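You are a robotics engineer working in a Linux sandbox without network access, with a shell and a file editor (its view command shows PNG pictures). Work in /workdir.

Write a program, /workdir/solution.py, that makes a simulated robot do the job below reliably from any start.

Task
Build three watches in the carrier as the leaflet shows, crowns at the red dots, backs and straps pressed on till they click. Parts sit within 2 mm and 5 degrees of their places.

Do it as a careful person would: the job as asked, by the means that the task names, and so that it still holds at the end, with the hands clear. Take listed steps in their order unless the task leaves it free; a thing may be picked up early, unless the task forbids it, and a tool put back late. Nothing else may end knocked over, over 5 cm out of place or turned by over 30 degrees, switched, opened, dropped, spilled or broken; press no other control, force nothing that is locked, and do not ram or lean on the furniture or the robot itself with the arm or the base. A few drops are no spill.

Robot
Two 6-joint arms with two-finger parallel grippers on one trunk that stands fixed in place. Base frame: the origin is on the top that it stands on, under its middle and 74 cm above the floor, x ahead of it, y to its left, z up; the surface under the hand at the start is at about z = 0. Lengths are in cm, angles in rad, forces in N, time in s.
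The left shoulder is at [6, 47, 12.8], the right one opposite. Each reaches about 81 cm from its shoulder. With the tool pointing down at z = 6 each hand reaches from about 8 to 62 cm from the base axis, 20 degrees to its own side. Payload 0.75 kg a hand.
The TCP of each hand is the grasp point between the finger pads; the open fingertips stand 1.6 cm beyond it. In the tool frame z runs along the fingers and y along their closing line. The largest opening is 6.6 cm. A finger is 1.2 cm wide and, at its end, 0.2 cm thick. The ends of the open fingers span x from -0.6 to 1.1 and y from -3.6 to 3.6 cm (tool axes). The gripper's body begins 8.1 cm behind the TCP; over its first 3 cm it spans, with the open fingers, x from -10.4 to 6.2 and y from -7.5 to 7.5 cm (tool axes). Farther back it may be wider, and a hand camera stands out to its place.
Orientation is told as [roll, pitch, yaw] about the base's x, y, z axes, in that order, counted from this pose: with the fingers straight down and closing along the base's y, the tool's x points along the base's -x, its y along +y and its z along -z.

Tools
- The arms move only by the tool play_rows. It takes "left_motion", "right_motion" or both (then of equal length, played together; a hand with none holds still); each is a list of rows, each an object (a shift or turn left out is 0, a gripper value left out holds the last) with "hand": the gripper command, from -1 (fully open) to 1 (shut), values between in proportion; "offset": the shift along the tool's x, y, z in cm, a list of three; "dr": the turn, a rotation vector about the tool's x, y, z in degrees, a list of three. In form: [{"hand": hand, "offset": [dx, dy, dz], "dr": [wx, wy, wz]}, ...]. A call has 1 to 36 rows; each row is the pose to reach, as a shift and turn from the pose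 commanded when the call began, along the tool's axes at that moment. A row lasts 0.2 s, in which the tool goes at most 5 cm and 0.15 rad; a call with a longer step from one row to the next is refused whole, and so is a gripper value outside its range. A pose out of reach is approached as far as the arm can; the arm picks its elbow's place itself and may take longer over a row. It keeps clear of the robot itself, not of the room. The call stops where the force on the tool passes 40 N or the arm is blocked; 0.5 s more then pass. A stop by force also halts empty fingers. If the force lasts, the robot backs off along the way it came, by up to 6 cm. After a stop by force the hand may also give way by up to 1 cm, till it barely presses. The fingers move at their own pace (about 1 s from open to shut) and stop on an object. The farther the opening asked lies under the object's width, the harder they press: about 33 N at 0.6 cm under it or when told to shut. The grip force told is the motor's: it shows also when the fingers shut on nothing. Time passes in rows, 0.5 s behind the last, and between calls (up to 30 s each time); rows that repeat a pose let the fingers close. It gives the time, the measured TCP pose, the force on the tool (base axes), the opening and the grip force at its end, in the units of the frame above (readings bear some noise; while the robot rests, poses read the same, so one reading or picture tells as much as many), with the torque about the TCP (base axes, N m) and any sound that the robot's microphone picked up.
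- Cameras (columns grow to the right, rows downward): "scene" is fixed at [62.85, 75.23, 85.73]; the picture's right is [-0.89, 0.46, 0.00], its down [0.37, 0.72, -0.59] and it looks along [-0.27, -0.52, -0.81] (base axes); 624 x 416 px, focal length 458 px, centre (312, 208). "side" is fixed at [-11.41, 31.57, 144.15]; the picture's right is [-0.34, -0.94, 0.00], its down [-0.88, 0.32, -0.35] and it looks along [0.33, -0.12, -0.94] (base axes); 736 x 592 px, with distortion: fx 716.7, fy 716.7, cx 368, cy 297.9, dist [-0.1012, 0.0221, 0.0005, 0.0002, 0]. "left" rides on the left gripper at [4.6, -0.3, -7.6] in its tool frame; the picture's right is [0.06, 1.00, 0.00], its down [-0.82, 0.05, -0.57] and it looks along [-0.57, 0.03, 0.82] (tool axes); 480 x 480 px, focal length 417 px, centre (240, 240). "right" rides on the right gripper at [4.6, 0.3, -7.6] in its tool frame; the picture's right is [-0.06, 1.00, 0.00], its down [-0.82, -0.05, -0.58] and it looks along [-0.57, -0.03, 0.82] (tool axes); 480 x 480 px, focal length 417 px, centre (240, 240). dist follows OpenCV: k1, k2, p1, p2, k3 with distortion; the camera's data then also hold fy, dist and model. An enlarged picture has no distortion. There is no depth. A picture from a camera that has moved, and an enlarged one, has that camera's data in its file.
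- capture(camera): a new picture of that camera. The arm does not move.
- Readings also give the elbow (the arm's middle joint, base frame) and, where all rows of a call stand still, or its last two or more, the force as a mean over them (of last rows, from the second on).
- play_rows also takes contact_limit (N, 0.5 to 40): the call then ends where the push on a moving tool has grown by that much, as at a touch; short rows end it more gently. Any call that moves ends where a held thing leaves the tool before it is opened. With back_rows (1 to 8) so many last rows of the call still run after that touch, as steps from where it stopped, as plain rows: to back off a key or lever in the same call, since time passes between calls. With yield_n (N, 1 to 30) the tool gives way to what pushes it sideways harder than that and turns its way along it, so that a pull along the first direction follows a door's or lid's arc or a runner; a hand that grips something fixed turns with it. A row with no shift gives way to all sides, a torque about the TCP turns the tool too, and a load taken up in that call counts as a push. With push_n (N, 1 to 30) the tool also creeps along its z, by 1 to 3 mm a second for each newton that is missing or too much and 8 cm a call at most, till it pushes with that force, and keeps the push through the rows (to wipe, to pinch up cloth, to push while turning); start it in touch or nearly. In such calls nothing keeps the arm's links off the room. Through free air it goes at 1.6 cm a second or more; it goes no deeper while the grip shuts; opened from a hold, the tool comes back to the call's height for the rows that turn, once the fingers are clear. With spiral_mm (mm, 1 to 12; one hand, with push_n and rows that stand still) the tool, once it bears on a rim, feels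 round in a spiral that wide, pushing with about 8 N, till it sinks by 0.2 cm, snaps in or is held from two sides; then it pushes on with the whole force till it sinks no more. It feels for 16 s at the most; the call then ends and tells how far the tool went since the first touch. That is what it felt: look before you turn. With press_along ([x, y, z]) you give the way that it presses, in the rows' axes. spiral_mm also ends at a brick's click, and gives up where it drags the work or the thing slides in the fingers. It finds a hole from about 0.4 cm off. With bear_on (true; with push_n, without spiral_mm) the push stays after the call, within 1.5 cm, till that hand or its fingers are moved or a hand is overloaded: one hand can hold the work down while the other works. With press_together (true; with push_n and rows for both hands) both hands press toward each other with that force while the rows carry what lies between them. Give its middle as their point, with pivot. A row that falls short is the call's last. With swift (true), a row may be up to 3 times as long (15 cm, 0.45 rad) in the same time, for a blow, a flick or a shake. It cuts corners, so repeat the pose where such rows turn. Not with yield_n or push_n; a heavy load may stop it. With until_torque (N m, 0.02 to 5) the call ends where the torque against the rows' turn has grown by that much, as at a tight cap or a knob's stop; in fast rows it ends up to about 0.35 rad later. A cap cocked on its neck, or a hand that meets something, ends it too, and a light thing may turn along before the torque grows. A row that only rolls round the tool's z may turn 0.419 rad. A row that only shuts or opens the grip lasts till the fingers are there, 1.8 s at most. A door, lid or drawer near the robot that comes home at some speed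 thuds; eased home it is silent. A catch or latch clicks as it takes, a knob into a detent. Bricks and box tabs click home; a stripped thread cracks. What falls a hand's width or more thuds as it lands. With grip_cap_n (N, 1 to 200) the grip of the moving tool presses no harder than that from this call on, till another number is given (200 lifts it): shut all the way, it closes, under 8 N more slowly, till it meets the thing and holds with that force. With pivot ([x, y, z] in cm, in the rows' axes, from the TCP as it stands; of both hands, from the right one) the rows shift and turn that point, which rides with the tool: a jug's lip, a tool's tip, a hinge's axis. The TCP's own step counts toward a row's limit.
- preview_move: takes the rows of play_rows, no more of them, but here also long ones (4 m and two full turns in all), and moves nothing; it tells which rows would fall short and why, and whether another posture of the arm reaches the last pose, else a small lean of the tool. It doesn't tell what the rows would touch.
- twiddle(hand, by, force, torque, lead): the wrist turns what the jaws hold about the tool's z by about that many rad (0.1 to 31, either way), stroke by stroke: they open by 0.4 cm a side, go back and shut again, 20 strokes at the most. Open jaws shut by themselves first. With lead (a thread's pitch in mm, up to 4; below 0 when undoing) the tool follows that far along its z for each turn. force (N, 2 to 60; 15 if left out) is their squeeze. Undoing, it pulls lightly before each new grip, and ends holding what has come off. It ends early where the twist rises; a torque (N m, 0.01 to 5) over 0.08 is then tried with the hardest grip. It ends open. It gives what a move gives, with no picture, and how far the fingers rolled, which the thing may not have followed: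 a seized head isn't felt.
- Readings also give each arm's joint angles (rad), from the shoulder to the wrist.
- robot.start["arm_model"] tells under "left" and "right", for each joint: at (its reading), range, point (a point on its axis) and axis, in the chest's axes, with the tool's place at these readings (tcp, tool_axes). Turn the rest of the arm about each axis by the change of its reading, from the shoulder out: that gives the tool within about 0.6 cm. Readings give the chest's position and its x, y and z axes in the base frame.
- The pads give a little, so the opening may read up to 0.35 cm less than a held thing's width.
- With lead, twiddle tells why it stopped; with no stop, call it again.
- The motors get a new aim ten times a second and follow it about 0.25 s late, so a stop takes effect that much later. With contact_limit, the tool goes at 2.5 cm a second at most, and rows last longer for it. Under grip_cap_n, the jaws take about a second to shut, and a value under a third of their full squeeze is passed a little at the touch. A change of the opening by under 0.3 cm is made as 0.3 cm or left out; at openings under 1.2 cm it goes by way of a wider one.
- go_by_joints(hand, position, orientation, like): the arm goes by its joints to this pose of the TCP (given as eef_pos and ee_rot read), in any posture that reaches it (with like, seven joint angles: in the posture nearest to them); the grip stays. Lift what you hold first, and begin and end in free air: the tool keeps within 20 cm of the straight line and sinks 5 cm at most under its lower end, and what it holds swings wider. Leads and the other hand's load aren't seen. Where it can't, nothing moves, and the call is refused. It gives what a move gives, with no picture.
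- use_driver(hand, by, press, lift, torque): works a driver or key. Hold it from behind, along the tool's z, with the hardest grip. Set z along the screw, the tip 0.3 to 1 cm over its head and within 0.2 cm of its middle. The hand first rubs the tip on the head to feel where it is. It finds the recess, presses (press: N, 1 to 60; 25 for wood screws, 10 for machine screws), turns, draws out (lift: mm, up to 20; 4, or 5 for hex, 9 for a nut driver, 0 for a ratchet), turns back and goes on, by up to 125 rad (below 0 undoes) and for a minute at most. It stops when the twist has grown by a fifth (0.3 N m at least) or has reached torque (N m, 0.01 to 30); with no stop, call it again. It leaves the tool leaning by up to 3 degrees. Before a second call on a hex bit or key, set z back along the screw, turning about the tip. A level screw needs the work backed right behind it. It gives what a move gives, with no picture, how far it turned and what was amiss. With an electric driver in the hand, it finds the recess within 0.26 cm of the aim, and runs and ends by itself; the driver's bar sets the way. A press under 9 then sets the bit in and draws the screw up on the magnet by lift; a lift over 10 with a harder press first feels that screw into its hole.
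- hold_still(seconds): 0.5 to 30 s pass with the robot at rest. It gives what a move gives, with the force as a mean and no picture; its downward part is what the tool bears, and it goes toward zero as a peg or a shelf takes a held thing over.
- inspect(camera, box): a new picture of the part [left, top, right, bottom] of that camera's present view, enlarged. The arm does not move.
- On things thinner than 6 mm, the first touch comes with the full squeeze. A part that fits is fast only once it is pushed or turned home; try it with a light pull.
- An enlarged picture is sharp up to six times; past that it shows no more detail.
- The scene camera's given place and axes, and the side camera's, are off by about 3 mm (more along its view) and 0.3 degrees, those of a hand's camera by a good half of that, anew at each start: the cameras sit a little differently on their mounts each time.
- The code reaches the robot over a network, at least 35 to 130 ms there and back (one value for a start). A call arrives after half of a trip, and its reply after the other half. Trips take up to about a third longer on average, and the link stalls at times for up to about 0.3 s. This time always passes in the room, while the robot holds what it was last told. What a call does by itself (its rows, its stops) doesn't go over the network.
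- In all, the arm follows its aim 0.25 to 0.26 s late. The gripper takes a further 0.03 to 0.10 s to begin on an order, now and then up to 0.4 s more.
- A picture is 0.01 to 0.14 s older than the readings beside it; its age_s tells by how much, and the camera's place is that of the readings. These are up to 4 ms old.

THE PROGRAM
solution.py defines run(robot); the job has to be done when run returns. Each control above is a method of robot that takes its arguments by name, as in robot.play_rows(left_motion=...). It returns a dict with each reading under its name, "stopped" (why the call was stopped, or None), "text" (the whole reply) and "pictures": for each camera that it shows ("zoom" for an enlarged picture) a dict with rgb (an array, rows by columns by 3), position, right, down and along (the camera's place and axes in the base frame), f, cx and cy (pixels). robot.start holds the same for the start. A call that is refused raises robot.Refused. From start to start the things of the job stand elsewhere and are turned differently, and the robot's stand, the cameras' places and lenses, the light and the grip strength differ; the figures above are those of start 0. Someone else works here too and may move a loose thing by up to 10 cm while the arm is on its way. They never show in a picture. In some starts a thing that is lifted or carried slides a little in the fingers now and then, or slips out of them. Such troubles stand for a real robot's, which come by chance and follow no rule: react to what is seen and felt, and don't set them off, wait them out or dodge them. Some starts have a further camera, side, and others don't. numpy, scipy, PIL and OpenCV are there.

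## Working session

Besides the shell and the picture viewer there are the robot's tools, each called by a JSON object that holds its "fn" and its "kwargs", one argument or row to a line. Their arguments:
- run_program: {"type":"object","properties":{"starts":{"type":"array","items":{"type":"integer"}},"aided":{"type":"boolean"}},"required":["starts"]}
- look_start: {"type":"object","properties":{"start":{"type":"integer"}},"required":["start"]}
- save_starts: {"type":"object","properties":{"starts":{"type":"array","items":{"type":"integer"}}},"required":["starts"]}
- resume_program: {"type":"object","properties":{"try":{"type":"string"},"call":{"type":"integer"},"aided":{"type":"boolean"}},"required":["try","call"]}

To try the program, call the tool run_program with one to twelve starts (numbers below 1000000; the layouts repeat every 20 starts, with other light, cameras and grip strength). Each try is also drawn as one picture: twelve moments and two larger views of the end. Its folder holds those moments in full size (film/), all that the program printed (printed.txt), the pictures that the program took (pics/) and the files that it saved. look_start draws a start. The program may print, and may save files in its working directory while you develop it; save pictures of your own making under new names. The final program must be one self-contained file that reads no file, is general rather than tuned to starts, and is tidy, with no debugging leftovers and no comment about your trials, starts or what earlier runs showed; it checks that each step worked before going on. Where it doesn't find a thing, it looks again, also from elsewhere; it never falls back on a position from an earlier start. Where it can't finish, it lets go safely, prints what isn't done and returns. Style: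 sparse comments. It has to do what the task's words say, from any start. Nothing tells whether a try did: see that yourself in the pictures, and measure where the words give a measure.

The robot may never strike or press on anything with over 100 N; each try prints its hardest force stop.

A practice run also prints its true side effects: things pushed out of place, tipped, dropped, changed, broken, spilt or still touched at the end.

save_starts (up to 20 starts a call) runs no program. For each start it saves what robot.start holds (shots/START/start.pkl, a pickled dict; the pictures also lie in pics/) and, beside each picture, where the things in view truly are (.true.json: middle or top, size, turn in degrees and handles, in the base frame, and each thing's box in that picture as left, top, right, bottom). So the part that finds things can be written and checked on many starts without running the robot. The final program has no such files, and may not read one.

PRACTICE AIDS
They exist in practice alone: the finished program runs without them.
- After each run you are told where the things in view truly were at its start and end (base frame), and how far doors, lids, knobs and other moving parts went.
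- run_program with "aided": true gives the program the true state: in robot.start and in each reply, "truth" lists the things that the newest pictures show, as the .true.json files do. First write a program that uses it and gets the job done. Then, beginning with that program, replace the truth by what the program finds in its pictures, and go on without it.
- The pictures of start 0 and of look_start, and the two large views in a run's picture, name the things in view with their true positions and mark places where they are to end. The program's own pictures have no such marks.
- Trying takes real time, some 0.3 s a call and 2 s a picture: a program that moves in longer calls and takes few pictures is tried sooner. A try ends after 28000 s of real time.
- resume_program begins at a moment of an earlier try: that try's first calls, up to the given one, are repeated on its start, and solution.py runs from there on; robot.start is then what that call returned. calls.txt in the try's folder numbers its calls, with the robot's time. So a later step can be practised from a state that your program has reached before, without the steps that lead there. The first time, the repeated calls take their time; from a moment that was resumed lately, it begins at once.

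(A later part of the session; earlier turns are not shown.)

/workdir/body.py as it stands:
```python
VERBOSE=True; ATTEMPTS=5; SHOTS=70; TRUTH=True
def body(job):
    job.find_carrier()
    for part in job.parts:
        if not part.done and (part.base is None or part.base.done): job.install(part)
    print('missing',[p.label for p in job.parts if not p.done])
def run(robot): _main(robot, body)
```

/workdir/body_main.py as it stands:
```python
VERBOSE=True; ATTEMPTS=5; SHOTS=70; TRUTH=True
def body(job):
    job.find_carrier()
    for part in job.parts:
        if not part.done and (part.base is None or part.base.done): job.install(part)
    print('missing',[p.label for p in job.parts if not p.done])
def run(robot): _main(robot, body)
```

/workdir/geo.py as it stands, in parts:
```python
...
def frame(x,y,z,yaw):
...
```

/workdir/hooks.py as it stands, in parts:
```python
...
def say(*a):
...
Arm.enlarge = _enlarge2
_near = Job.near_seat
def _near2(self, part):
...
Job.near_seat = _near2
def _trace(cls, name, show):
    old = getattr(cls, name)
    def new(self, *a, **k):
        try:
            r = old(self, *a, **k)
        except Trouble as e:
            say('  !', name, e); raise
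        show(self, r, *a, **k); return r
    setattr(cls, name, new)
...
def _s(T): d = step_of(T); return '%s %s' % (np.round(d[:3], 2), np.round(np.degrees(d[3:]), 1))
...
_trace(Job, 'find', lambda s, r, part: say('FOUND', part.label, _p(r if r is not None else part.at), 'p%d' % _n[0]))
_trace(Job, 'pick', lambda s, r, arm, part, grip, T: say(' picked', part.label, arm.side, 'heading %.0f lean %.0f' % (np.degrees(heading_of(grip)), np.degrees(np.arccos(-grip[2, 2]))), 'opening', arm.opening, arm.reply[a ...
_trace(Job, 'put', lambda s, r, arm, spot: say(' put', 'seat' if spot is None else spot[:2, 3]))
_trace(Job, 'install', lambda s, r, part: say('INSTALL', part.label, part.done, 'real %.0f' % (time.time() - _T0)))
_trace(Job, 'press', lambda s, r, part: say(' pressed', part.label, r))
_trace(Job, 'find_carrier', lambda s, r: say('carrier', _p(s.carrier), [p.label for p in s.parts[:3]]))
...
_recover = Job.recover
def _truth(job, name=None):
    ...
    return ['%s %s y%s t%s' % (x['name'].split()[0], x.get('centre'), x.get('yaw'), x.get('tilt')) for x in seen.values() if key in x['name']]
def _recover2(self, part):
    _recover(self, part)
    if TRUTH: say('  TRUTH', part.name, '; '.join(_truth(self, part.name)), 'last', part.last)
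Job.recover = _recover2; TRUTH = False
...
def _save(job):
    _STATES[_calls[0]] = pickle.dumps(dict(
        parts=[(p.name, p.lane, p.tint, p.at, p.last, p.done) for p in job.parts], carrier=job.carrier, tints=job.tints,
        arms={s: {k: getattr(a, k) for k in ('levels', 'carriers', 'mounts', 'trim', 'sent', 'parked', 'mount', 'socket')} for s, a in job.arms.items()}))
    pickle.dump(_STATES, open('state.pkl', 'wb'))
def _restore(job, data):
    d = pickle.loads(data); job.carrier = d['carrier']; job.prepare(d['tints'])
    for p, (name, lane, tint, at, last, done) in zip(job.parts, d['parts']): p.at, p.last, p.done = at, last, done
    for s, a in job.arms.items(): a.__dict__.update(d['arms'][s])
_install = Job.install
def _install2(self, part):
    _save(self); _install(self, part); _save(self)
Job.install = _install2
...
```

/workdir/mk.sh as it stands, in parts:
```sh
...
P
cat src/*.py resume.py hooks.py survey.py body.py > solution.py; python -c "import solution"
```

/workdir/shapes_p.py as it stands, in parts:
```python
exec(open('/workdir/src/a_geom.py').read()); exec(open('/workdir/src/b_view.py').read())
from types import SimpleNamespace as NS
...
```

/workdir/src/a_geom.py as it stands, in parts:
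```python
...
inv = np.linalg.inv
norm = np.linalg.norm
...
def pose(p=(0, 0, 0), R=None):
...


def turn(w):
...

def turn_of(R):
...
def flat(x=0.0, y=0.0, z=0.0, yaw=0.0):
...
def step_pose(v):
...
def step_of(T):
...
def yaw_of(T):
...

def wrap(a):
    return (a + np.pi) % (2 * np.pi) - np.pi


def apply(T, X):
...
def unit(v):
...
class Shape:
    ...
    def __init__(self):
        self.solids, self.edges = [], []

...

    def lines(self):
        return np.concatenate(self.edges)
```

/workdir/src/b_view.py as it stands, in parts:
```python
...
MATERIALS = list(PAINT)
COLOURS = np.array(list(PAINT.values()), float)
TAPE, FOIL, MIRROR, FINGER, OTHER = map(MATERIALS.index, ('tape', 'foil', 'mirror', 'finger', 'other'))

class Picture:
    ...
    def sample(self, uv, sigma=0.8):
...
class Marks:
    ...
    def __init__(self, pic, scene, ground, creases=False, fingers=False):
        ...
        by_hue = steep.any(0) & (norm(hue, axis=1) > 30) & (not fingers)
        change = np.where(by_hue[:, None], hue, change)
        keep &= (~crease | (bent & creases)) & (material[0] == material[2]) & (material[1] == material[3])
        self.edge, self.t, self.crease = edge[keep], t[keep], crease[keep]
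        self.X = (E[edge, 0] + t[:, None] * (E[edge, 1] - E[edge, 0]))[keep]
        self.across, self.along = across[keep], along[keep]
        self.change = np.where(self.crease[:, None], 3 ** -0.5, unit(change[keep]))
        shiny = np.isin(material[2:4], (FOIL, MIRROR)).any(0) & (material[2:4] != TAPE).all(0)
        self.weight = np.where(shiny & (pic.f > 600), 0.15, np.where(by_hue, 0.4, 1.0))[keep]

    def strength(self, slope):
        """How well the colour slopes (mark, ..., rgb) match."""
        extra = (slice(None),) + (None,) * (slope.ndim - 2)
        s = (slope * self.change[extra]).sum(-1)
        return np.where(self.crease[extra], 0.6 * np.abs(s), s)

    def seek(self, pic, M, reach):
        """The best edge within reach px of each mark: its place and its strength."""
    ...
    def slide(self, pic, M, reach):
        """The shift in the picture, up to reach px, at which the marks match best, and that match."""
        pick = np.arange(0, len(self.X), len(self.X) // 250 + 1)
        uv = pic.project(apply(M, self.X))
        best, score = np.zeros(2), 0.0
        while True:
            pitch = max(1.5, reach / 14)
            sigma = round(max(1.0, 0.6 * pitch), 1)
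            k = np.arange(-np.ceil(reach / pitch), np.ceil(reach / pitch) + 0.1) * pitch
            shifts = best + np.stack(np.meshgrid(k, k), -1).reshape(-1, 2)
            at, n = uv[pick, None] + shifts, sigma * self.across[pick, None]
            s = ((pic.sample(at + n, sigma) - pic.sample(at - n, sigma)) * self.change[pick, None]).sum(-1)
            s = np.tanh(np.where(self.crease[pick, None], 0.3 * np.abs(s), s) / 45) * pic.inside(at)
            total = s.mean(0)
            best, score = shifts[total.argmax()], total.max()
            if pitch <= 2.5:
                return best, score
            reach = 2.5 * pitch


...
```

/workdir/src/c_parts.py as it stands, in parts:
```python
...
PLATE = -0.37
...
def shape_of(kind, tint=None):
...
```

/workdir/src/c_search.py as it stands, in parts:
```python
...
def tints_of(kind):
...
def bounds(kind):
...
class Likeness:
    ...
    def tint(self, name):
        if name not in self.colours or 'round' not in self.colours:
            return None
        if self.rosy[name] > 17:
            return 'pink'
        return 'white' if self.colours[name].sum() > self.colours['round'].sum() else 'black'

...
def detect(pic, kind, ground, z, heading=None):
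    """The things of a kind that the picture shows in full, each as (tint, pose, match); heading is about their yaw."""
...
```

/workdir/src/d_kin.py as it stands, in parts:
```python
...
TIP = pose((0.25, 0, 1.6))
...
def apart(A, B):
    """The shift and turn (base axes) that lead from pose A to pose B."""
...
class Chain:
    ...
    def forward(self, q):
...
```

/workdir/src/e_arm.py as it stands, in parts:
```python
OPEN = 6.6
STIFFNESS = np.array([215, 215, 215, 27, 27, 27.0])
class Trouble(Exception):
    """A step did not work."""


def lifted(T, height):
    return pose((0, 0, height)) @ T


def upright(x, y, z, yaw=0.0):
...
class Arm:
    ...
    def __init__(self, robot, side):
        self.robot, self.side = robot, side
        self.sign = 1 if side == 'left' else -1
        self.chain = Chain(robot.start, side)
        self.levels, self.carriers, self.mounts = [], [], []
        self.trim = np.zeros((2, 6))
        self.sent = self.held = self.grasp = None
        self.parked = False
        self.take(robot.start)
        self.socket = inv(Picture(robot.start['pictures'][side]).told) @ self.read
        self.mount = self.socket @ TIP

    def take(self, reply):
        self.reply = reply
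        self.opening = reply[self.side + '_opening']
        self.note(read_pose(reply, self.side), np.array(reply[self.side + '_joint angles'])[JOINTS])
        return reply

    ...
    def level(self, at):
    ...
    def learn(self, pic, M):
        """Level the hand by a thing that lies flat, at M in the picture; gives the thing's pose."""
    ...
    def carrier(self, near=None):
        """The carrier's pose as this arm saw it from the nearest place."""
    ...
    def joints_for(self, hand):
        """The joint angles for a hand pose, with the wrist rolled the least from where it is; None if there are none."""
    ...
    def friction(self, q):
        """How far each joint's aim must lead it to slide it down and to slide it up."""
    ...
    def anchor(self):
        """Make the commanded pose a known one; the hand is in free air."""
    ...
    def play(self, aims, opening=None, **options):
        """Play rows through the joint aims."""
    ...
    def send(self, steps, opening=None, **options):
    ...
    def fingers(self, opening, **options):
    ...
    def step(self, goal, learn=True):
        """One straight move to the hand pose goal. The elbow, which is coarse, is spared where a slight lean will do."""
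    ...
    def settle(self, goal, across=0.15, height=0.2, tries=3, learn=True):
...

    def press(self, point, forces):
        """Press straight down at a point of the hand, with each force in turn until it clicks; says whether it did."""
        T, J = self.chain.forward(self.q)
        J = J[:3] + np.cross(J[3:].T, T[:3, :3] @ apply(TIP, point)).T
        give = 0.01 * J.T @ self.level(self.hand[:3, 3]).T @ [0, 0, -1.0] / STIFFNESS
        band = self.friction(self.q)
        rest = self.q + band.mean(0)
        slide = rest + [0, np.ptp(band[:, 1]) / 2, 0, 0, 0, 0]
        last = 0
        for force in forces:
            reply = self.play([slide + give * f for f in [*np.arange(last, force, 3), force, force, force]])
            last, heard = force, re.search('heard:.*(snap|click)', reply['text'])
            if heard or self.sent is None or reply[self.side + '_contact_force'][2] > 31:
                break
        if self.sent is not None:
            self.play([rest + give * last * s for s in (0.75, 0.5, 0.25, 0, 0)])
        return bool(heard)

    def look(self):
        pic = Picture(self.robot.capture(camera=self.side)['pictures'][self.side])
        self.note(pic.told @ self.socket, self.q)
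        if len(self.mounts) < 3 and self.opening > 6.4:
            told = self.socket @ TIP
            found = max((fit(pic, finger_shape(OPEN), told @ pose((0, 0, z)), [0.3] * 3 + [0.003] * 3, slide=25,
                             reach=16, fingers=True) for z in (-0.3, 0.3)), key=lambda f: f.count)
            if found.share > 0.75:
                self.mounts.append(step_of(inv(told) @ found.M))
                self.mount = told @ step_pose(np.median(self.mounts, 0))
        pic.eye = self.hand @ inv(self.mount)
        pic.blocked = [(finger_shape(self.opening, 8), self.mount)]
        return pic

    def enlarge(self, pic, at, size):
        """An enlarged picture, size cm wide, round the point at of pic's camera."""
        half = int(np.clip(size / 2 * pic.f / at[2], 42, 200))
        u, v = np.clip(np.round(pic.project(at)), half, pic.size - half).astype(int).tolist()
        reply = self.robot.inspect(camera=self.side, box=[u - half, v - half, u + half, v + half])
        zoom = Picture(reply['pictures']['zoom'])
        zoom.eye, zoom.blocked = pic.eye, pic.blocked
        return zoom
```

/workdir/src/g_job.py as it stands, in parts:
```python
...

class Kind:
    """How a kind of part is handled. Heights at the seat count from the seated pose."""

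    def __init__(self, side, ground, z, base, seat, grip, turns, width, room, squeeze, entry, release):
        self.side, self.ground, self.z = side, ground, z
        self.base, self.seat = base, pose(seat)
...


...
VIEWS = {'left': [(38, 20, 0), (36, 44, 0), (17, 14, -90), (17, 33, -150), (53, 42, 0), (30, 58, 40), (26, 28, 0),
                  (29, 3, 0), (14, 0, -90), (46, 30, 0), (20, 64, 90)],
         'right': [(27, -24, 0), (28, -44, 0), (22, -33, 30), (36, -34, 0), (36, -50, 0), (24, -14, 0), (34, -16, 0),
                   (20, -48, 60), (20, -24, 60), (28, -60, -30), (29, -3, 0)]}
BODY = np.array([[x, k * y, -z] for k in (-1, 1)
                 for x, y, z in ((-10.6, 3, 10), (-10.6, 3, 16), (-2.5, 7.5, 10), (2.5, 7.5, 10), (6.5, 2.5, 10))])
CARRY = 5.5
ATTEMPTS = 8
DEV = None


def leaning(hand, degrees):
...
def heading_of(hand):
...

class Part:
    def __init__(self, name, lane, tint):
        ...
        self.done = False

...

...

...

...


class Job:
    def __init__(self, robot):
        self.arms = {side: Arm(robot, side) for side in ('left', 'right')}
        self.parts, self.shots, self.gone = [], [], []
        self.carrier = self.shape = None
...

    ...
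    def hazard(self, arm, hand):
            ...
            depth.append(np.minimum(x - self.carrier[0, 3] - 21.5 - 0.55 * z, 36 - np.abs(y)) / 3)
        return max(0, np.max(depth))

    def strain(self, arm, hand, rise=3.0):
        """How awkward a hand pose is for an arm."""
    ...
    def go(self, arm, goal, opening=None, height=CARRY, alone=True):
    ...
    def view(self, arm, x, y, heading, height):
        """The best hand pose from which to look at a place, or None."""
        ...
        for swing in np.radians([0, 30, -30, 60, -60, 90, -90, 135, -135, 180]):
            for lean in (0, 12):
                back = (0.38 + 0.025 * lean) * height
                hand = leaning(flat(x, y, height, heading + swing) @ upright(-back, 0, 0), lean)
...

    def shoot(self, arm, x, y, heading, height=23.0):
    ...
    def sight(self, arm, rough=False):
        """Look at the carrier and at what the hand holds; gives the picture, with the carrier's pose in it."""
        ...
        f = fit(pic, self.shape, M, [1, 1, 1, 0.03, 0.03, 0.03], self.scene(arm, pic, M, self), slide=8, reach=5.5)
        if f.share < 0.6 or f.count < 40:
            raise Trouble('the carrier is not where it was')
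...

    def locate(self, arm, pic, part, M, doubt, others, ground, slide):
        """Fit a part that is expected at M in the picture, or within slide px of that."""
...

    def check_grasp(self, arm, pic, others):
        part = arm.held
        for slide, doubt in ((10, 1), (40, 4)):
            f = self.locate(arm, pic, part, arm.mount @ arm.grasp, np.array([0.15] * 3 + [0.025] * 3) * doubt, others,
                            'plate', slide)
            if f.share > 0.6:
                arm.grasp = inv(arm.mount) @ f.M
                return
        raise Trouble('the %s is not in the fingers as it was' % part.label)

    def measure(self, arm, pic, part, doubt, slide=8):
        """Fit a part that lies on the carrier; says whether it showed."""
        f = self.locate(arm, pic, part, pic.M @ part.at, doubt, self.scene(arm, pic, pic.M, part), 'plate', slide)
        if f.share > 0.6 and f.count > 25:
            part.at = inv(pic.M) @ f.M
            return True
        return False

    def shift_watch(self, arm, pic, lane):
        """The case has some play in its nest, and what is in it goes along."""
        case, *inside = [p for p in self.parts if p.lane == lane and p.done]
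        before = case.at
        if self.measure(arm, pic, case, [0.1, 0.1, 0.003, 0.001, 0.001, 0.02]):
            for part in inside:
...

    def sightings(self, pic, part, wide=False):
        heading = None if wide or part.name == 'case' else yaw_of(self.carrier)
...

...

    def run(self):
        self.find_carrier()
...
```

```bash
cd /workdir && cp -r src src_v1 && python - <<'E'
def sub(path, pairs):
    s=open(path).read()
    for a,b in pairs:
        assert s.count(a)==1,(path,a,s.count(a))
        s=s.replace(a,b)
    open(path,'w').write(s)
def cut(path,a,b,new):
    s=open(path).read(); i=s.index(a); j=s.index(b,i) if b else len(s)
    open(path,'w').write(s[:i]+new+s[j:])

# ---- geometry
sub('src/a_geom.py',[("""def wrap(a):""","""def tilt_of(T):
    return np.arccos(np.clip(T[2, 2], -1, 1))


def wrap(a):"""),
("""    def lines(self):
        return np.concatenate(self.edges)
""","""    def lines(self):
        return np.concatenate(self.edges)

    def holds(self, X):
        \"\"\"Which of the points X lie inside.\"\"\"
        if self.planes is None:
            most = max(len(solid[1]) for solid in self.solids)
            self.planes = np.array([np.resize(np.c_[normals, -offsets], (most, 4)) for normals, offsets, _, _ in self.solids])
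        return (self.planes @ np.c_[X, np.ones(len(X))].T < 0).all(1).any(0)
"""),
("self.solids, self.edges = [], []","self.solids, self.edges, self.planes = [], [], None")])

# ---- marks: glossy black may look lighter than a grey ground
sub('src/b_view.py',[
("TAPE, FOIL, MIRROR, FINGER, OTHER = map(MATERIALS.index, ('tape', 'foil', 'mirror', 'finger', 'other'))",
 "PLATE_PAINT, TRAY, BLACK, TAPE, FOIL, MIRROR, FINGER, OTHER = map(\n    MATERIALS.index, ('plate', 'tray', 'black', 'tape', 'foil', 'mirror', 'finger', 'other'))"),
("""        self.weight = np.where(shiny & (pic.f > 600), 0.15, np.where(by_hue, 0.4, 1.0))[keep]

    def strength(self, slope):
        \"\"\"How well the colour slopes (mark, ..., rgb) match.\"\"\"
        extra = (slice(None),) + (None,) * (slope.ndim - 2)
        s = (slope * self.change[extra]).sum(-1)
        return np.where(self.crease[extra], 0.6 * np.abs(s), s)
""","""        self.weight = np.where(shiny & (pic.f > 600), 0.15, np.where(by_hue, 0.4, 1.0))[keep]
        # Glossy black may look lighter than the grey beside it.
        self.glossy = (((material[2:4] == BLACK) & ~steep).any(0) & np.isin(material[2:4], (PLATE_PAINT, TRAY)).any(0))[keep]

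    def strength(self, slope, pick=slice(None), crease=0.6):
        \"\"\"How well the colour slopes (mark, place, rgb) match.\"\"\"
        s = (slope * self.change[pick, None]).sum(-1)
        return np.where(self.crease[pick, None], crease * np.abs(s), np.where(self.glossy[pick, None], np.maximum(s, -0.6 * s), s))
"""),
("""            s = ((pic.sample(at + n, sigma) - pic.sample(at - n, sigma)) * self.change[pick, None]).sum(-1)
            s = np.tanh(np.where(self.crease[pick, None], 0.3 * np.abs(s), s) / 45) * pic.inside(at)
""","""            s = np.tanh(self.strength(pic.sample(at + n, sigma) - pic.sample(at - n, sigma), pick, 0.3) / 45) * pic.inside(at)
""")])
sub('src/c_search.py',[("self.colours[name].sum() > self.colours['round'].sum()","self.colours[name].sum() > 1.15 * self.colours['round'].sum()")])

# ---- arm
cut('src/e_arm.py',"    def press(self, point, forces):","    def look(self):",'''    def press(self, point, forces, sway=0.0):
        """Press straight down at a point of the hand, with each force in turn until it clicks.
        With sway, the wrist adds a sideways push that goes round."""
        T, J = self.chain.forward(self.q)
        J = J[:3] + np.cross(J[3:].T, T[:3, :3] @ apply(TIP, point)).T
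        give = 0.01 * self.level(self.hand[:3, 3]) @ J / STIFFNESS
        band = self.friction(self.q)
        rest = self.q + band.mean(0)
        slide = rest + [0, np.ptp(band[:, 1]) / 2, 0, 0, 0, 0]
        angles = np.arange(16 if sway else 0) * np.pi / 4
        circle = sway * np.c_[np.cos(angles), np.sin(angles)] @ give[:2] * [1, 0, 0, 1, 1, 0]
        last, clicks = 0, self.clicks
        for force in forces:
            ramp = [slide - give[2] * f for f in (*np.arange(last, force, 3), force)]
            self.play([*ramp, *(ramp[-1] + circle), ramp[-1], ramp[-1]])
            last = force
            if self.clicks > clicks or self.sent is None or self.reply[self.side + '_contact_force'][2] > 34:
                break
        if self.sent is not None:
            self.play([rest - give[2] * last * s for s in (0.75, 0.5, 0.25, 0, 0)])

''')
sub('src/e_arm.py',[
("        self.parked = False\n        self.take(robot.start)","        self.parked, self.clicks = False, 0\n        self.take(robot.start)"),
("""    def take(self, reply):
        self.reply = reply
        self.opening = reply[self.side + '_opening']
""","""    def listen(self, reply):
        self.clicks += bool(re.search('heard:.*(snap|click)', reply.get('text', '')))
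        return reply

    def take(self, reply):
        self.reply = self.listen(reply)
        self.opening, self.squeeze = reply[self.side + '_opening'], reply[self.side + '_grip_force']
"""),
("Picture(self.robot.capture(camera=self.side)['pictures'][self.side])","Picture(self.listen(self.robot.capture(camera=self.side))['pictures'][self.side])"),
("""        reply = self.robot.inspect(camera=self.side, box=[u - half, v - half, u + half, v + half])
""","""        reply = self.listen(self.robot.inspect(camera=self.side, box=[u - half, v - half, u + half, v + half]))
""")])

# ---- job
cut('src/g_job.py',"class Kind:","VIEWS = ",'''class Hold:
    """A way to grip a part: the fingertips' place and turn on it, its width there, and whether it can be seated so."""

    def __init__(self, point, yaw, width, cost=0.0, seats=True):
        self.hand, self.width, self.cost, self.seats = upright(*point, np.radians(yaw)), width, cost, seats


class Kind:
    """How a kind of part is handled. entry and release are heights over the seat; play is the leeway sideways."""

    def __init__(self, side, ground, z, base, seat, room, squeeze, entry, release, play, top, holds):
        self.side, self.ground, self.z = side, ground, z
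        self.base, self.seat = base, pose(seat)
        self.room, self.squeeze, self.top, self.holds = room, squeeze, top, holds
        self.entry, self.release, self.play = entry, release, play


def strap_holds(*places):
    return [Hold((0, y, 0.25), yaw, 2.2, 0.7 * k + 2 * (yaw < 0), k < 2) for k, y in enumerate(places) for yaw in (90, -90)]


KINDS = {
    'case': Kind('left', 'mat', 0.0, None, (0, 0, 0.035), 1.0, 10, 0.36, (-0.1, 0.15), 0.15, None,
                 [Hold((0, 0, 0.58), yaw, 4.6, yaw / 1800) for yaw in (0, 180)]
                 + [Hold((0, y, 0.58), yaw, 3.9, 1.5) for yaw in (90, -90) for y in (-0.95, 0.95)]),
    'board': Kind('left', 'tray', 1.3, 'case', (0, 0, 0.325), 0.32, 8, 0.75, (0.45, 0.78), 0.15, (0, -0.2, 0.12),
                  [Hold((0, y, 0.12), yaw, 2.6, 0.1 * (yaw < 0) + 1.5 * (k > 0))
                   for k, y in enumerate((-0.35, 0.35, -1.05)) for yaw in (90, -90)]),
    'cell': Kind('left', 'tray', 1.3, 'board', (0, -0.35, 0.12), 0.9, 6, 0.3, (-0.1, 0.1), 0.07, (0, 0, 0.35),
                 [Hold((0, 0, 0.18), yaw, 2.1, 0.1 * (yaw < 0)) for yaw in (90, -90)]
                 + [Hold((0, 0, 0.18), yaw, 2.5, 1.0, False) for yaw in (0, 180)]),
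    'back': Kind('right', 'tray', 1.3, 'case', (0, 0, 0.78), 0.9, 8, 0.3, (0.0, 0.3), 0.12, (0, 0, 0.6),
                 [Hold((0, 0, 0.12), yaw, 3.8 if yaw % 180 else 4.5, 0.1 * k) for k, yaw in enumerate((180, 0, 90, -90))]),
    'buckle': Kind('right', 'tray', 1.0, 'case', (0, -2.35, 0.325), 1.0, 10, 0.63, (0.0, 0.4), 0.15, (0, -0.35, 0.6),
                   strap_holds(-3.1, -4.3, -1.8, -5.6)),
    'holed': Kind('right', 'tray', 1.0, 'case', (0, 2.35, 0.325), 1.0, 10, 0.63, (0.0, 0.4), 0.15, (0, 0.35, 0.6),
                  strap_holds(1.8, 5.0, 3.4, 7.0)),
}
PRESSED = ('back', 'buckle', 'holed')
ENLARGED = {'cell': ((0, 0, 0.4), 3.2)}
SPARE = {'case': (-8.6, 8.6), 'board': (-9.6, -6.5, 8.6), 'cell': (-10, -6.5, 8.6), 'back': (-9.4, -6.5, 8.6),
         'buckle': (-3.3, 14.5), 'holed': (-12.0, 2.8)}
''')
cut('src/g_job.py',"BODY = np.array(","CARRY =",'''BODY = np.array([[x, k * y, -z] for k in (-1, 0, 1) for x, y, z in (
    (-10.6, 3, 10), (-10.6, 3, 16), (-6.5, 5, 10), (-2.5, 7.5, 10), (2.5, 7.5, 10), (6.5, 2.5, 10))])
''')
cut('src/g_job.py',"class Part:","class Job:",'''def fingertips(openings):
    """Points that the ends of the fingers take up at these openings, with a small margin."""
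    return np.array([[x * (1 + 0.6 * up), k * (opening / 2 + thick * (0.22 + 0.4 * up)), 0.02 - up] for opening in openings
                     for k in (-1, 1) for x in (-0.6, -0.2, 0.2, 0.6) for thick in (0, 1) for up in (0, 0.25, 0.6, 1.2)])


class Part:
    def __init__(self, name, lane, tint):
        self.name, self.kind, self.lane = name, KINDS[name], lane
        self.tint = tint if tints_of(name)[0] else None
        self.label = '%s of the %s watch' % (name + ' strap' * (name in ('buckle', 'holed')), tint)
        self.shape = shape_of(name, self.tint)
        self.at = self.base = None
        self.trail, self.tried = [], []
        self.done = self.clicked = False

    @property
    def seat(self):
        return (pose((self.lane, 0, 0)) if self.base is None else self.base.at) @ self.kind.seat

    def lose(self, *places):
        self.at, self.trail = None, [np.array(xy[:2]) for xy in places]

    def fault(self):
        """How far it is from its seat: sideways, in height, in tilt and in yaw."""
        off = inv(self.seat) @ self.at
        return norm(off[:2, 3]), off[2, 3], tilt_of(off), abs(yaw_of(off))

    def seated(self):
        """Whether it lies in its seat, or on it if it has yet to be pressed."""
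        side, height, tilt, yaw = self.fault()
        if self.name in PRESSED:
            return side < 0.22 and height < 0.4 and tilt < 0.12 and yaw < 0.07
        return side < 0.17 and height < 0.13 and tilt < 0.06 and yaw < 0.07

    def caught(self):
        """Whether it hangs on the rim of its seat."""
        side, height, tilt, yaw = self.fault()
        return self.kind.top is not None and side < 0.3 and height < self.kind.entry + 0.1 and tilt < 0.3 and yaw < 0.15


''')
sub('src/g_job.py',[("        return max(0, np.max(depth))","        return 2 * max(0, np.max(depth))"),
 ("for lean in (0, 12):\n                back","for lean in (0, 12, -12):\n                back")])
cut('src/g_job.py',"    def check_grasp(self","    def measure(self",'''    def check_grasp(self, arm, pic, others):
        """Fit the held part, which can only slide and turn between the pads."""
        part = arm.held

        def attempt(pitch, loose, slide):
            grasp = pose(R=turn([0, pitch, 0])) @ arm.grasp
            R, p = inv(grasp)[:3, :3], inv(grasp)[:3, 3]
            spread = np.block([[R, np.cross(p, R.T).T], [np.zeros((3, 3)), R]])
            spread *= [0.1 * loose, 0.03, 0.1 * loose, 0.008, 0.02 * loose, 0.008]
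            return self.locate(arm, pic, part, arm.mount @ grasp, spread @ spread.T, others, 'plate', slide)

        if arm.opening < 1:
            raise Trouble('the %s has slipped from the fingers' % part.label)
        best = attempt(0, 1, 0)
        if best.share < 0.75:
            rival = max((attempt(pitch, 5, 30) for pitch in (0, 0.12, -0.12, 0.3, -0.3, 0.55, -0.55)), key=lambda f: f.count * f.share)
            if rival.count * rival.share > 1.3 * best.count * best.share:
                best = rival
        if best.share < 0.4:
            raise Trouble('the %s is not in the fingers as it was' % part.label)
        arm.grasp = inv(arm.mount) @ best.M

''')
sub('src/g_job.py',[("        if f.share > 0.6 and f.count > 25:","        if f.share > 0.5 and f.count > 25:"),
 ("        if f.share < 0.6 or f.count < 40:","        if f.share < 0.55 or f.count < 40:")])
cut('src/g_job.py',"    def sightings(self","    def run(self):",'''    def sightings(self, pic, part, lost=False):
        """Where a picture shows such a part as it was laid out or, if it is lost, lying anyhow."""
        key = part.name, lost
        if key not in pic.found:
            heading = None if lost or part.name == 'case' else yaw_of(self.carrier)
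            grounds = (('mat', 0.0), ('plate', 1.1), ('tray', 1.1)) if lost else ((part.kind.ground, part.kind.z),)
            pic.found[key] = [s for ground, z in grounds for s in detect(pic, part.name, ground, z, heading)]
        age = self.shots.index(pic)
        for tint, T, _ in sorted(pic.found[key], key=lambda s: -s[2]):
            printed = part.name != 'case' and T[0, 3] > self.carrier[0, 3] + 21 and abs(T[1, 3]) < 40
            gone = any(name == part.name and when > age and norm(T[:2, 3] - xy) < 3 for name, xy, when in self.gone)
            known = any(p.name == part.name and p.at is not None and norm(apart(self.on_carrier(pic.arm, p.at), T)[:2]) < 2
                        for p in self.parts)
            if tint == part.tint and not (printed or gone or known):
                T = T if tilt_of(T) > 0.17 else flat(*T[:3, 3], yaw_of(T))
                if part.name == 'back' and abs(wrap(yaw_of(T) - yaw_of(self.carrier))) > np.pi / 2:
                    T = T @ flat(yaw=np.pi)
                yield T

    def guesses(self, part):
        """Where the part may lie: where it was lost, else as seen before, else in new pictures, at last from all sides."""
        side = part.kind.side
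        for heading in np.radians([0, 70, -70]):
            for xy in part.trail:
                arm = min(self.arms.values(), key=lambda arm: norm(xy - arm.chain.shoulder[:2]))
                pic = self.shoot(arm, *xy, heading, 18.0)
                if pic:
                    seen = [*self.sightings(pic, part), *self.sightings(pic, part, True)]
                    yield from sorted((T for T in seen if norm(T[:2, 3] - xy) < 16), key=lambda T: norm(T[:2, 3] - xy))
        if not part.trail:
            for pic in self.shots[::-1]:
                if pic.arm.side == side:
                    yield from self.sightings(pic, part)
            while self.fresh[side]:
                x, y, heading = self.fresh[side].pop(0)
                pic = self.shoot(self.arms[side], x, y, np.radians(heading))
                if pic:
                    yield from self.sightings(pic, part)
        views = [(arm, x, y, np.radians(h)) for arm in self.arms.values() for x, y, h in VIEWS[arm.side]]
        for arm, x, y, heading in sorted(views, key=lambda view: view[0].side != side):
            pic = self.shoot(arm, x, y, heading + 0.25, 20.0)
            if pic:
                yield from self.sightings(pic, part)
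                yield from self.sightings(pic, part, True)

    def find(self, part):
        """The pose of a part, checked from close by; None if it lies on the carrier, where its place is noted."""
        for guess in self.guesses(part):
            plan = self.plan(part, lambda arm: guess)
            if plan is None:
                continue
            arm, _, grip, _ = plan
            middle = apply(guess, bounds(part.name).mean(0))
            self.gone.append((part.name, guess[:2, 3], len(self.shots)))
            pic = self.shoot(arm, *middle[:2], heading_of(guess @ grip), 13.0)
            for lost in (False, True) if pic else ():
                seen = [T for T in self.sightings(pic, part, lost) if part.tint or norm(apart(T, guess)[:2]) < 4]
                if seen:
                    T = min(seen, key=lambda T: norm(apart(T, guess)[:2]))
                    self.gone.append((part.name, T[:2, 3], len(self.shots)))
                    at = inv(arm.carrier()) @ T
                    x, y, _ = apply(at, bounds(part.name).mean(0))
                    if abs(x) > 12.5 or abs(y - 1.2) > 13.6:
                        return T
                    part.at = at
                    self.go(arm, lifted(T @ grip, 3.0), OPEN)
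                    return self.inspect(arm, part, True)
            if not part.trail:
                part.lose(middle)
                return self.find(part)
        raise Missing('the %s was not found' % part.label)

    # ------------------------------------------------------------ planning

    def on_carrier(self, arm, at):
        return arm.carrier(self.carrier @ at) @ at

    def spare_places(self, part):
        taken = [apply(p.at, bounds(p.name).mean(0)) for p in self.parts if p.at is not None and not p.done and p is not part]
        spots = [pose((x, y, PLATE)) for x in (-4, 4) for y in SPARE[part.name]]
        return [T for T in spots if all(norm(apply(T, bounds(part.name).mean(0)) - at) > 7 for at in taken)] or spots

    def room(self, part, hold):
        """How much wider than the part the fingers can come down beside it; 0 if something is in their way."""
        if part.at is None:
            return part.kind.room if hold not in part.tried else min(part.kind.room, 0.5)
        things = [(self.shape, np.eye(4))] + [(p.shape, p.at) for p in self.parts if p.at is not None and p is not part]
        for room in (part.kind.room, 0.5, 0.32):
            points = apply(lifted(part.at @ hold.hand, 0.06), fingertips((hold.width + 0.1, hold.width + room + 0.1)))
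            if room <= part.kind.room and not any(shape.holds(apply(inv(T), points)).any() for shape, T in things):
                return room
        return 0

    def best_grip(self, arm, holds, poses):
        best = np.inf, None, None
        for hold, price in holds:
            for lean in (0, 6, -6, 12, -12, 18, -18):
                grip, cost = leaning(hold.hand, lean), price + (lean / 19) ** 2
                for T in poses:
                    if cost < best[0]:
                        cost += self.strain(arm, T @ grip)
                if cost < best[0]:
                    best = cost, hold, grip
        return best

    def plan(self, part, where):
        """The arm, hold and grip for a part that lies at where(arm), and the spare place, if it cannot go to its seat."""
        holds = [(hold, hold.cost + 1.2 * part.tried.count(hold) + 8 * (self.room(part, hold) == 0)) for hold in part.kind.holds]
        holds.sort(key=lambda pair: pair[1])
        options = [(*self.best_grip(arm, [pair for pair in holds if pair[0].seats], [where(arm), self.on_carrier(arm, part.seat)]),
                    arm, None) for arm in self.arms.values()]
        if min(option[0] for option in options) > 1.2:
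            usual = [(hold, hold.cost) for hold in part.kind.holds if hold.seats]
            for spot in self.spare_places(part):
                more = min(self.best_grip(arm, usual, [self.on_carrier(arm, T) for T in (spot, part.seat)])[0]
                           for arm in self.arms.values()) + (1.2 if part.at is None else 4)
                for arm in self.arms.values() if more < min(option[0] for option in options) else ():
                    cost, hold, grip = self.best_grip(arm, holds, [where(arm), self.on_carrier(arm, spot)])
                    options.append((cost + more, hold, grip, arm, spot))
        cost, hold, grip, arm, spot = min(options, key=lambda option: option[0])
        return (arm, hold, grip, spot) if cost < 40 else None

    # ------------------------------------------------------------ handling

    def servo(self, arm, observe, goal, across, low, high, tries=4, learn=True, spare=0.0):
        """Move until a look shows the hand at goal(): within across sideways (at the last try spare more), and between
        low and high over it."""
        for left in range(tries)[::-1]:
            arm.settle(goal(), across * 0.7, min(-low, high) * 0.7, 3 if learn else 1, learn)
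            observe()
            point = arm.grasp if arm.held else np.eye(4)
            miss = apart(goal() @ point, arm.hand @ point)
            if (norm(miss[:2]) < across + spare * (left == 0) and low < miss[2] < high and abs(miss[5]) < 0.025
                    and norm(miss[3:5]) < 0.05):
                return True
        return False

    def pick(self, arm, part, hold, grip, T):
        """Take a part that lies about at T."""
        kind, room = part.kind, self.room(part, hold) or 0.32
        where = [T]

        def observe(rough=False):
            if part.at is not None:
                pic = self.sight(arm, rough)
                if not self.measure(arm, pic, part, [0.2, 0.2, 0.1, 0.02, 0.02, 0.05], 15 if rough else 8):
                    part.lose(where[0][:, 3])
                    raise Trouble('the %s is not where it was put' % part.label)
                where[0] = arm.carrier() @ part.at
                return
            pic = arm.look()
            tilt = 0.04 if rough else 0.015
            f = max((self.locate(arm, pic, part, inv(pic.eye) @ where[0], [1, 1, 1, tilt, tilt, 0.1], pic.blocked, ground,
                                 35 if rough else 10) for ground in grounds), key=lambda f: f.share)
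            if f.share < 0.5:
                raise Trouble('the %s is not where it was seen' % part.label)
            where[0] = pic.eye @ f.M if tilt_of(pic.eye @ f.M) > 0.13 else arm.learn(pic, f.M)

        grounds = ('mat', 'tray') if part.trail else (kind.ground,)
        part.trail = [apply(T, bounds(part.name).mean(0))[:2]]
        clear = bounds(part.name)[1, 2] - grip[2, 3] + 0.35
        self.go(arm, lifted(T @ grip, 3.0), min(OPEN, hold.width + 2.5))
        observe(True)
        part.tried.append(hold)
        arm.fingers(hold.width + room)
        close = min(0.15, room / 4)
        if not self.servo(arm, observe, lambda: lifted(where[0] @ grip, clear), close, -0.25, 0.4, spare=0.05):
            raise Trouble('the hand did not come to rest over the %s' % part.label)
        sink = 0.08 if part.name == 'board' else 0
        if not self.servo(arm, observe, lambda: lifted(where[0] @ grip, -sink), close + 0.12, -0.15, 0.1 + sink, 3, False):
            raise Trouble('the fingers did not get down round the %s' % part.label)
        grasp = inv(arm.hand) @ where[0]
        arm.fingers(0, grip_cap_n=kind.squeeze)
        if abs(arm.opening - hold.width + 0.05) > 0.25:
            arm.fingers(hold.width + room)
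            raise Trouble('the fingers missed the %s' % part.label)
        square = np.zeros(6)
        square[1] = -(grasp @ grip)[1, 3]
        square[[3, 5]] = -turn_of(grasp @ grip)[[0, 2]]
        arm.held, arm.grasp, part.at, part.tried = part, step_pose(square) @ grasp, None, []
        arm.step(lifted(arm.hand, 1.5), False)

    def put(self, arm, spot):
        """Set the held part into its seat, or onto a spare place of the carrier."""
        part, kind = arm.held, arm.held.kind
        first, width = arm.grasp, arm.opening

        def goal(height):
            at = part.seat if spot is None else spot
            return lifted(self.on_carrier(arm, at), height) @ inv(arm.grasp)

        def observe(rough=False):
            self.sight(arm, rough)
            slid = step_of(arm.grasp @ inv(first))
            if spot is None and (abs(slid[0]) > 0.6 or abs(slid[4]) > 0.2):
                raise Trouble('the %s has slid in the fingers' % part.label)

        self.go(arm, goal(3.0))
        observe(True)
        for attempt in range(4):
            if spot is None:
                entry, (low, high), across, play = kind.entry, kind.release, 0.08, kind.play
                if part.name == 'cell':
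                    # The fingertips come to rest on the board's frame.
                    low, high = np.add(kind.release, max(0.1, 0.33 - inv(arm.grasp)[2, 3]))
            else:
                entry, (low, high), across, play = 0.8, (-0.2, 0.3), 0.25, 0.35
            aim = (low + high) / 2
            self.servo(arm, observe, lambda: goal(entry + 0.25), across, -0.2, 0.25)
            if self.servo(arm, observe, lambda: goal(aim), play, low - aim, high - aim, 3, False, 0.04 * attempt):
                break
        else:
            raise Trouble('the %s did not go down into its place' % part.label)
        at = inv(arm.carrier()) @ arm.hand @ arm.grasp
        inside = spot is None and part.name in ('board', 'cell')
        arm.fingers(width + (0.32 if inside else 0.8))
        if inside and part.name == 'board':
            # The open fingers would lift the case; they close again over the board, which has dropped into it.
            arm.fingers(width - 0.4)
            if arm.opening > width - 0.15:
                arm.fingers(0)
                raise Trouble('the %s did not drop into the case' % part.label)
        elif inside and arm.squeeze > 3:
            arm.fingers(arm.opening + 0.3)
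        at[2, 3] = (part.seat if spot is None else spot)[2, 3] + 0.12 * (spot is None and part.name in PRESSED)
        part.at, arm.held = at, None
        arm.step(lifted(arm.hand, 1.5), False)
        self.inspect(arm, part)

    def inspect(self, arm, part, rough=False):
        """Look at a part that was let go."""
        here = arm.hand
        back = 4.0 if part.name == 'holed' else 1.0
        hand = flat(0, 0, 2.0) @ pose(-back * np.array([np.cos(heading_of(here)), np.sin(heading_of(here)), 0])) @ here
        self.go(arm, hand if arm.joints_for(hand) is not None else here, OPEN, 0)
        pic = self.sight(arm, rough)
        if part.base:
            self.shift_watch(arm, pic, part.lane)
        if not ((not rough and self.measure(arm, pic, part, [0.2, 0.2, 0.2, 0.05, 0.05, 0.05]))
                or self.measure(arm, pic, part, [0.5, 0.5, 0.4, 0.2, 0.2, 0.2], 40)):
            part.lose(here[:, 3])
            raise Trouble('the %s is not where it was let go' % part.label)
        if part.seated() and part.name not in PRESSED:
            part.at = flat(*part.at[:2, 3], part.seat[2, 3], yaw_of(part.at))
            self.measure(arm, pic, part, [0.2, 0.2, 0.005, 0.002, 0.002, 0.05])

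    def touch(self, part, spot, opening, point, forces, sway=0.0):
        """Bring the fingertips down to spot on the carrier and press at a point of it."""
        turns = (0, np.pi) if opening or part.name in ('buckle', 'holed') else np.pi / 2 * np.array([1, -1, 2, 0])
        options = [(self.strain(arm, self.on_carrier(arm, hand)) + (lean / 9) ** 2 + arm.parked
                    + 0.2 * abs(wrap(heading_of(self.carrier @ hand) - heading_of(arm.hand))), arm, hand)
                   for arm in self.arms.values() for yaw in turns for lean in (0, 6, -6, 12, -12)
                   for hand in [spot @ leaning(upright(0, 0, 0, yaw), lean) @ pose((-0.45 * np.sign(lean), 0, 0))]]
        _, arm, hand = min(options, key=lambda option: option[0])

        def goal(height):
            return lifted(self.on_carrier(arm, hand), height)

        self.go(arm, goal(2.5), opening, 4.5)
        self.sight(arm, True)
        if not self.servo(arm, lambda: self.sight(arm), lambda: goal(0.6), 0.1, -0.2, 0.25, spare=0.1):
            raise Trouble('the hand did not come to rest over the %s' % part.label)
        clicks = arm.clicks
        arm.step(goal(0.1), False)
        arm.press(apply(inv(hand) @ spot, point), forces, sway)
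        part.clicked |= arm.clicks > clicks
        self.free(arm)
        arm.step(goal(1.5), False)
        self.inspect(arm, part)

    def nudge(self, part):
        """Rub a part down off the rim of its seat."""
        self.touch(part, flat(*apply(part.at, part.kind.top), yaw_of(part.seat)), 0, (0, 0, 0), (4,), 3.5)

    def press(self, part, again):
        """Press a back home with the shut fingers, or a strap with one finger while the other holds the watch down."""
        forces = (4, 8, 12, 16, 20, 23, 26, 29, 32)
        if part.name == 'back':
            return self.touch(part, part.seat @ pose(part.kind.top), 0, (0, 0, 0), forces)
        end, roll = np.sign(part.kind.top[1]), 0.064 + 0.015 * min(again, 2)
        spot = part.seat @ pose((0, -1.97 * end, 0.6 + 2.3 * roll), turn([-roll * end, 0, 0]))
        self.touch(part, spot, 4.4, (0, 1.8 * end, 0), forces)

    def free(self, arm):
        """Get the hand back into free air after a stop."""
        if arm.sent is None:
            for _ in range(4):
                if arm.hand[2, 3] > 4.5:
                    break
                arm.send([np.r_[arm.hand[2, :3] * k, 0, 0, 0] for k in (0.7, 1.4, 2.1, 2.1)])
            arm.anchor()

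    def recover(self, blind=False):
        """Lift the hands clear after a fault, and lay down what one still holds."""
        for arm in self.arms.values():
            part, place = arm.held, arm.hand[:2, 3]
            if part:
                arm.fingers(0)
                if arm.opening < 1:
                    arm.held, start = None, part.trail[0]
                    part.lose(place + unit(start - place) * min(5, norm(start - place)), (start + place) / 2, start)
            self.free(arm)
            if arm.hand[2, 3] < 4:
                arm.step(lifted(arm.hand, 1.5), False)
            if arm.held:
                spot = min(self.spare_places(part), key=lambda T: self.strain(arm, self.on_carrier(arm, T) @ inv(arm.grasp))
                           + 0.01 * norm(self.on_carrier(arm, T)[:2, 3] - place))
                if not blind:
                    return self.put(arm, spot)
                goal = self.on_carrier(arm, spot) @ inv(arm.grasp)
                goal = goal if self.strain(arm, goal) < 8 else upright(*place, 3.2, heading_of(arm.hand))
                self.go(arm, lifted(goal, 1.5))
                arm.settle(lifted(goal, 0.5), 0.5, 0.25)
                arm.fingers(arm.opening + 1)
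                arm.held = None
                part.lose(arm.hand[:, 3])
                arm.step(lifted(arm.hand, 1.5), False)

    def install(self, part):
        faults = nudges = presses = 0
        for _ in range(ATTEMPTS):
            try:
                if faults:
                    self.recover(faults > 1)
                    faults = 0
                T = self.find(part) if part.at is None else None
                if T is None and part.seated():
                    if part.name in PRESSED and not part.clicked:
                        presses += 1
                        self.press(part, presses - 1)
                    part.done = part.seated() and (part.clicked or part.name not in PRESSED)
                elif T is None and part.caught() and nudges < 2:
                    nudges += 1
                    self.nudge(part)
                else:
                    def where(arm):
                        return self.on_carrier(arm, part.at) if T is None else T
                    plan = self.plan(part, where)
                    if plan is None:
                        raise Trouble('the %s is out of reach' % part.label)
                    arm, hold, grip, spot = plan
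                    nudges = 0
                    self.pick(arm, part, hold, grip, where(arm))
                    self.put(arm, spot)
                if part.done:
                    return
            except Missing as trouble:
                print(trouble)
                return
            except (Trouble, self.Refused) as trouble:
                print(trouble)
                faults += 1
        self.recover(True)

''')
sub('src/g_job.py',[("        self.parts, self.shots, self.gone = [], [], []","        self.Refused = robot.Refused\n        self.parts, self.shots, self.gone = [], [], []"),("ATTEMPTS = 8\nDEV = None\n","ATTEMPTS = 14\n")])
sub('src/e_arm.py',[('''    """A step did not work."""
''','''    """A step did not work."""


class Missing(Trouble):
    """A thing is nowhere to be seen."""
''')])

# ---- hooks
cut('hooks.py',"_near = Job.near_seat","def _trace(",'''_seated = Part.seated
def _seated2(self):
    r = _seated(self)
    if sys._getframe(1).f_code.co_name == 'inspect': say(' seen p%d' % _n[0], self.name, _s(inv(self.seat) @ self.at), r if self.fault()[0] < 2 else 'away')
    return r
Part.seated = _seated2
''')
sub('hooks.py',[("lambda s, r, arm, part, grip, T:","lambda s, r, arm, part, hold, grip, T:"),
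("_trace(Job, 'press', lambda s, r, part: say(' pressed', part.label, r))","_trace(Job, 'press', lambda s, r, part, again: say(' pressed', part.label, part.clicked))\n_trace(Job, 'nudge', lambda s, r, part: say(' nudged', part.label))"),
("p.at, p.last, p.done) for p","p.at, p.trail, p.done) for p"),("p.at, p.last, p.done = at, last, done","p.at, p.trail, p.done = at, last, done"),
("""def _recover2(self, part):
    _recover(self, part)
    if TRUTH: say('  TRUTH', part.name, '; '.join(_truth(self, part.name)), 'last', part.last)""","""_part = [None]
def _recover2(self, blind=False):
    _recover(self, blind); part = _part[0]
    if TRUTH and part.at is None: say('  TRUTH', part.name, '; '.join(_truth(self, part.name)), 'trail', np.round(part.trail).tolist())"""),
("    _save(self); _install(self, part)","    _part[0] = part; _save(self); _install(self, part)")])
E
sed -i 's/ATTEMPTS=5/ATTEMPTS=9/' body_main.py; cp body_main.py body.py; sh mk.sh; cat td.py | head -50
```

```text
from dev import *
import dev
from truth import truth
NAMES={'case':'watch case','board':'main board','cell':'watch cell','back':'back cover','buckle':'buckle','holed':'holed'}
GZ={'nest':('plate',1.4),'case':('mat',0),'board':('tray',1.3),'cell':('tray',1.3),'back':('tray',1.3),'buckle':('tray',1),'holed':('tray',1)}
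kinds=sys.argv[1].split(','); ns=[int(a) for a in sys.argv[2:]] or SURV
for kind in kinds:
  rows=[]; ims=[]; t0=time.time(); npic=0
  for n in ns:
    tr=[t for t in truth(n-20) if NAMES.get(kind,'zzz') in t['name']]
    if kind=='nest':
        x,y,a=pickle.load(open('carriers.pkl','rb'))[n-20]; tr=[dict(name=t,centre=apply(flat(x,y,1.4,rad(a)),[k,-1,0]),yaw=a) for k,t in zip(LANES,TINTS)]
    if kind in('back','buckle','holed'):
        w,b=[[t for t in tr if c in t['name']][0] for c in('white','black')]
        tr=[w,b,dict(name='pink',centre=(np.array(w['centre'])+b['centre'])/2,yaw=w['yaw'])]
    got=set()
    for v,(s,p) in enumerate(survey(n)):
        if (s=='left')!=(kind in('case','board','cell')) and kind!='nest': continue
        npic+=1
        def dbg(kind,tint,acc,f,like,pic):
            T=pic.eye@f.M@pose(bounds(kind).mean(0)); ok=False; 
            for k,t in enumerate(tr):
                dy=wrap((yaw_of(T)-rad(t['yaw'])))
                if norm(T[:2,3]-t['centre'][:2])<(4.5 if kind=='case' else 3.7) and abs(dy)<.25 and (tint is None or tint in t['name']): ok=True; 
                else: continue
                if acc: got.add(k)
            if kind!='case' and T[0,3]>pickle.load(open('carriers.pkl','rb'))[n-20][0]+21: return
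            c=pic.project(apply(f.M,bounds(kind).mean(0))); R=int(norm(np.ptp(bounds(kind),axis=0))*.7*pic.f/f.M[2,3])
            im=overlay(pic,[f])
            im=cv2.resize(cv2.getRectSubPix(im,(2*R,2*R),tuple(map(float,c)))[::-1,::-1],(150,150),interpolation=cv2.INTER_CUBIC)
            col=(0,255,0) if ok else (0,0,255)
            cv2.putText(im,f'm{like.match:.2f} s{f.share:.2f} {f.count} v{like.shown:.1f}',(2,12),0,.4,col,1); cv2.putText(im,f'{tint} {n}:{v} {getattr(dbg,"note","")}',(2,145),0,.4,col,1); dbg.note=''
            rows.append((ok,acc,like.match,like.shown,im))
        dev.DEBUG=dbg
        detect(p,kind,*GZ[kind],heading=None if kind=='case' else -np.pi/2)
    print(n,len(got),'/',len(tr),end='; ')
  miss=[r for r in rows if r[0] and not r[1] and r[3]>.85]; false=[r for r in rows if not r[0] and r[1]]
  print(kind,'s/pic %.1f'%((time.time()-t0)/npic),'hit',sum(r[0] and r[1] for r in rows),'miss',len(miss),'false',len(false), 'match',np.round(np.percentile([r[2] for r in rows if r[0] and r[1]],[0,10,50]),2))
  mont(f'v/{kind}.png',[r[-1] for r in (miss[:5 if len(false)>5 else 10-len(false)]+false)[:10]] or [np.zeros((5,5,3),np.uint8)],10)
```

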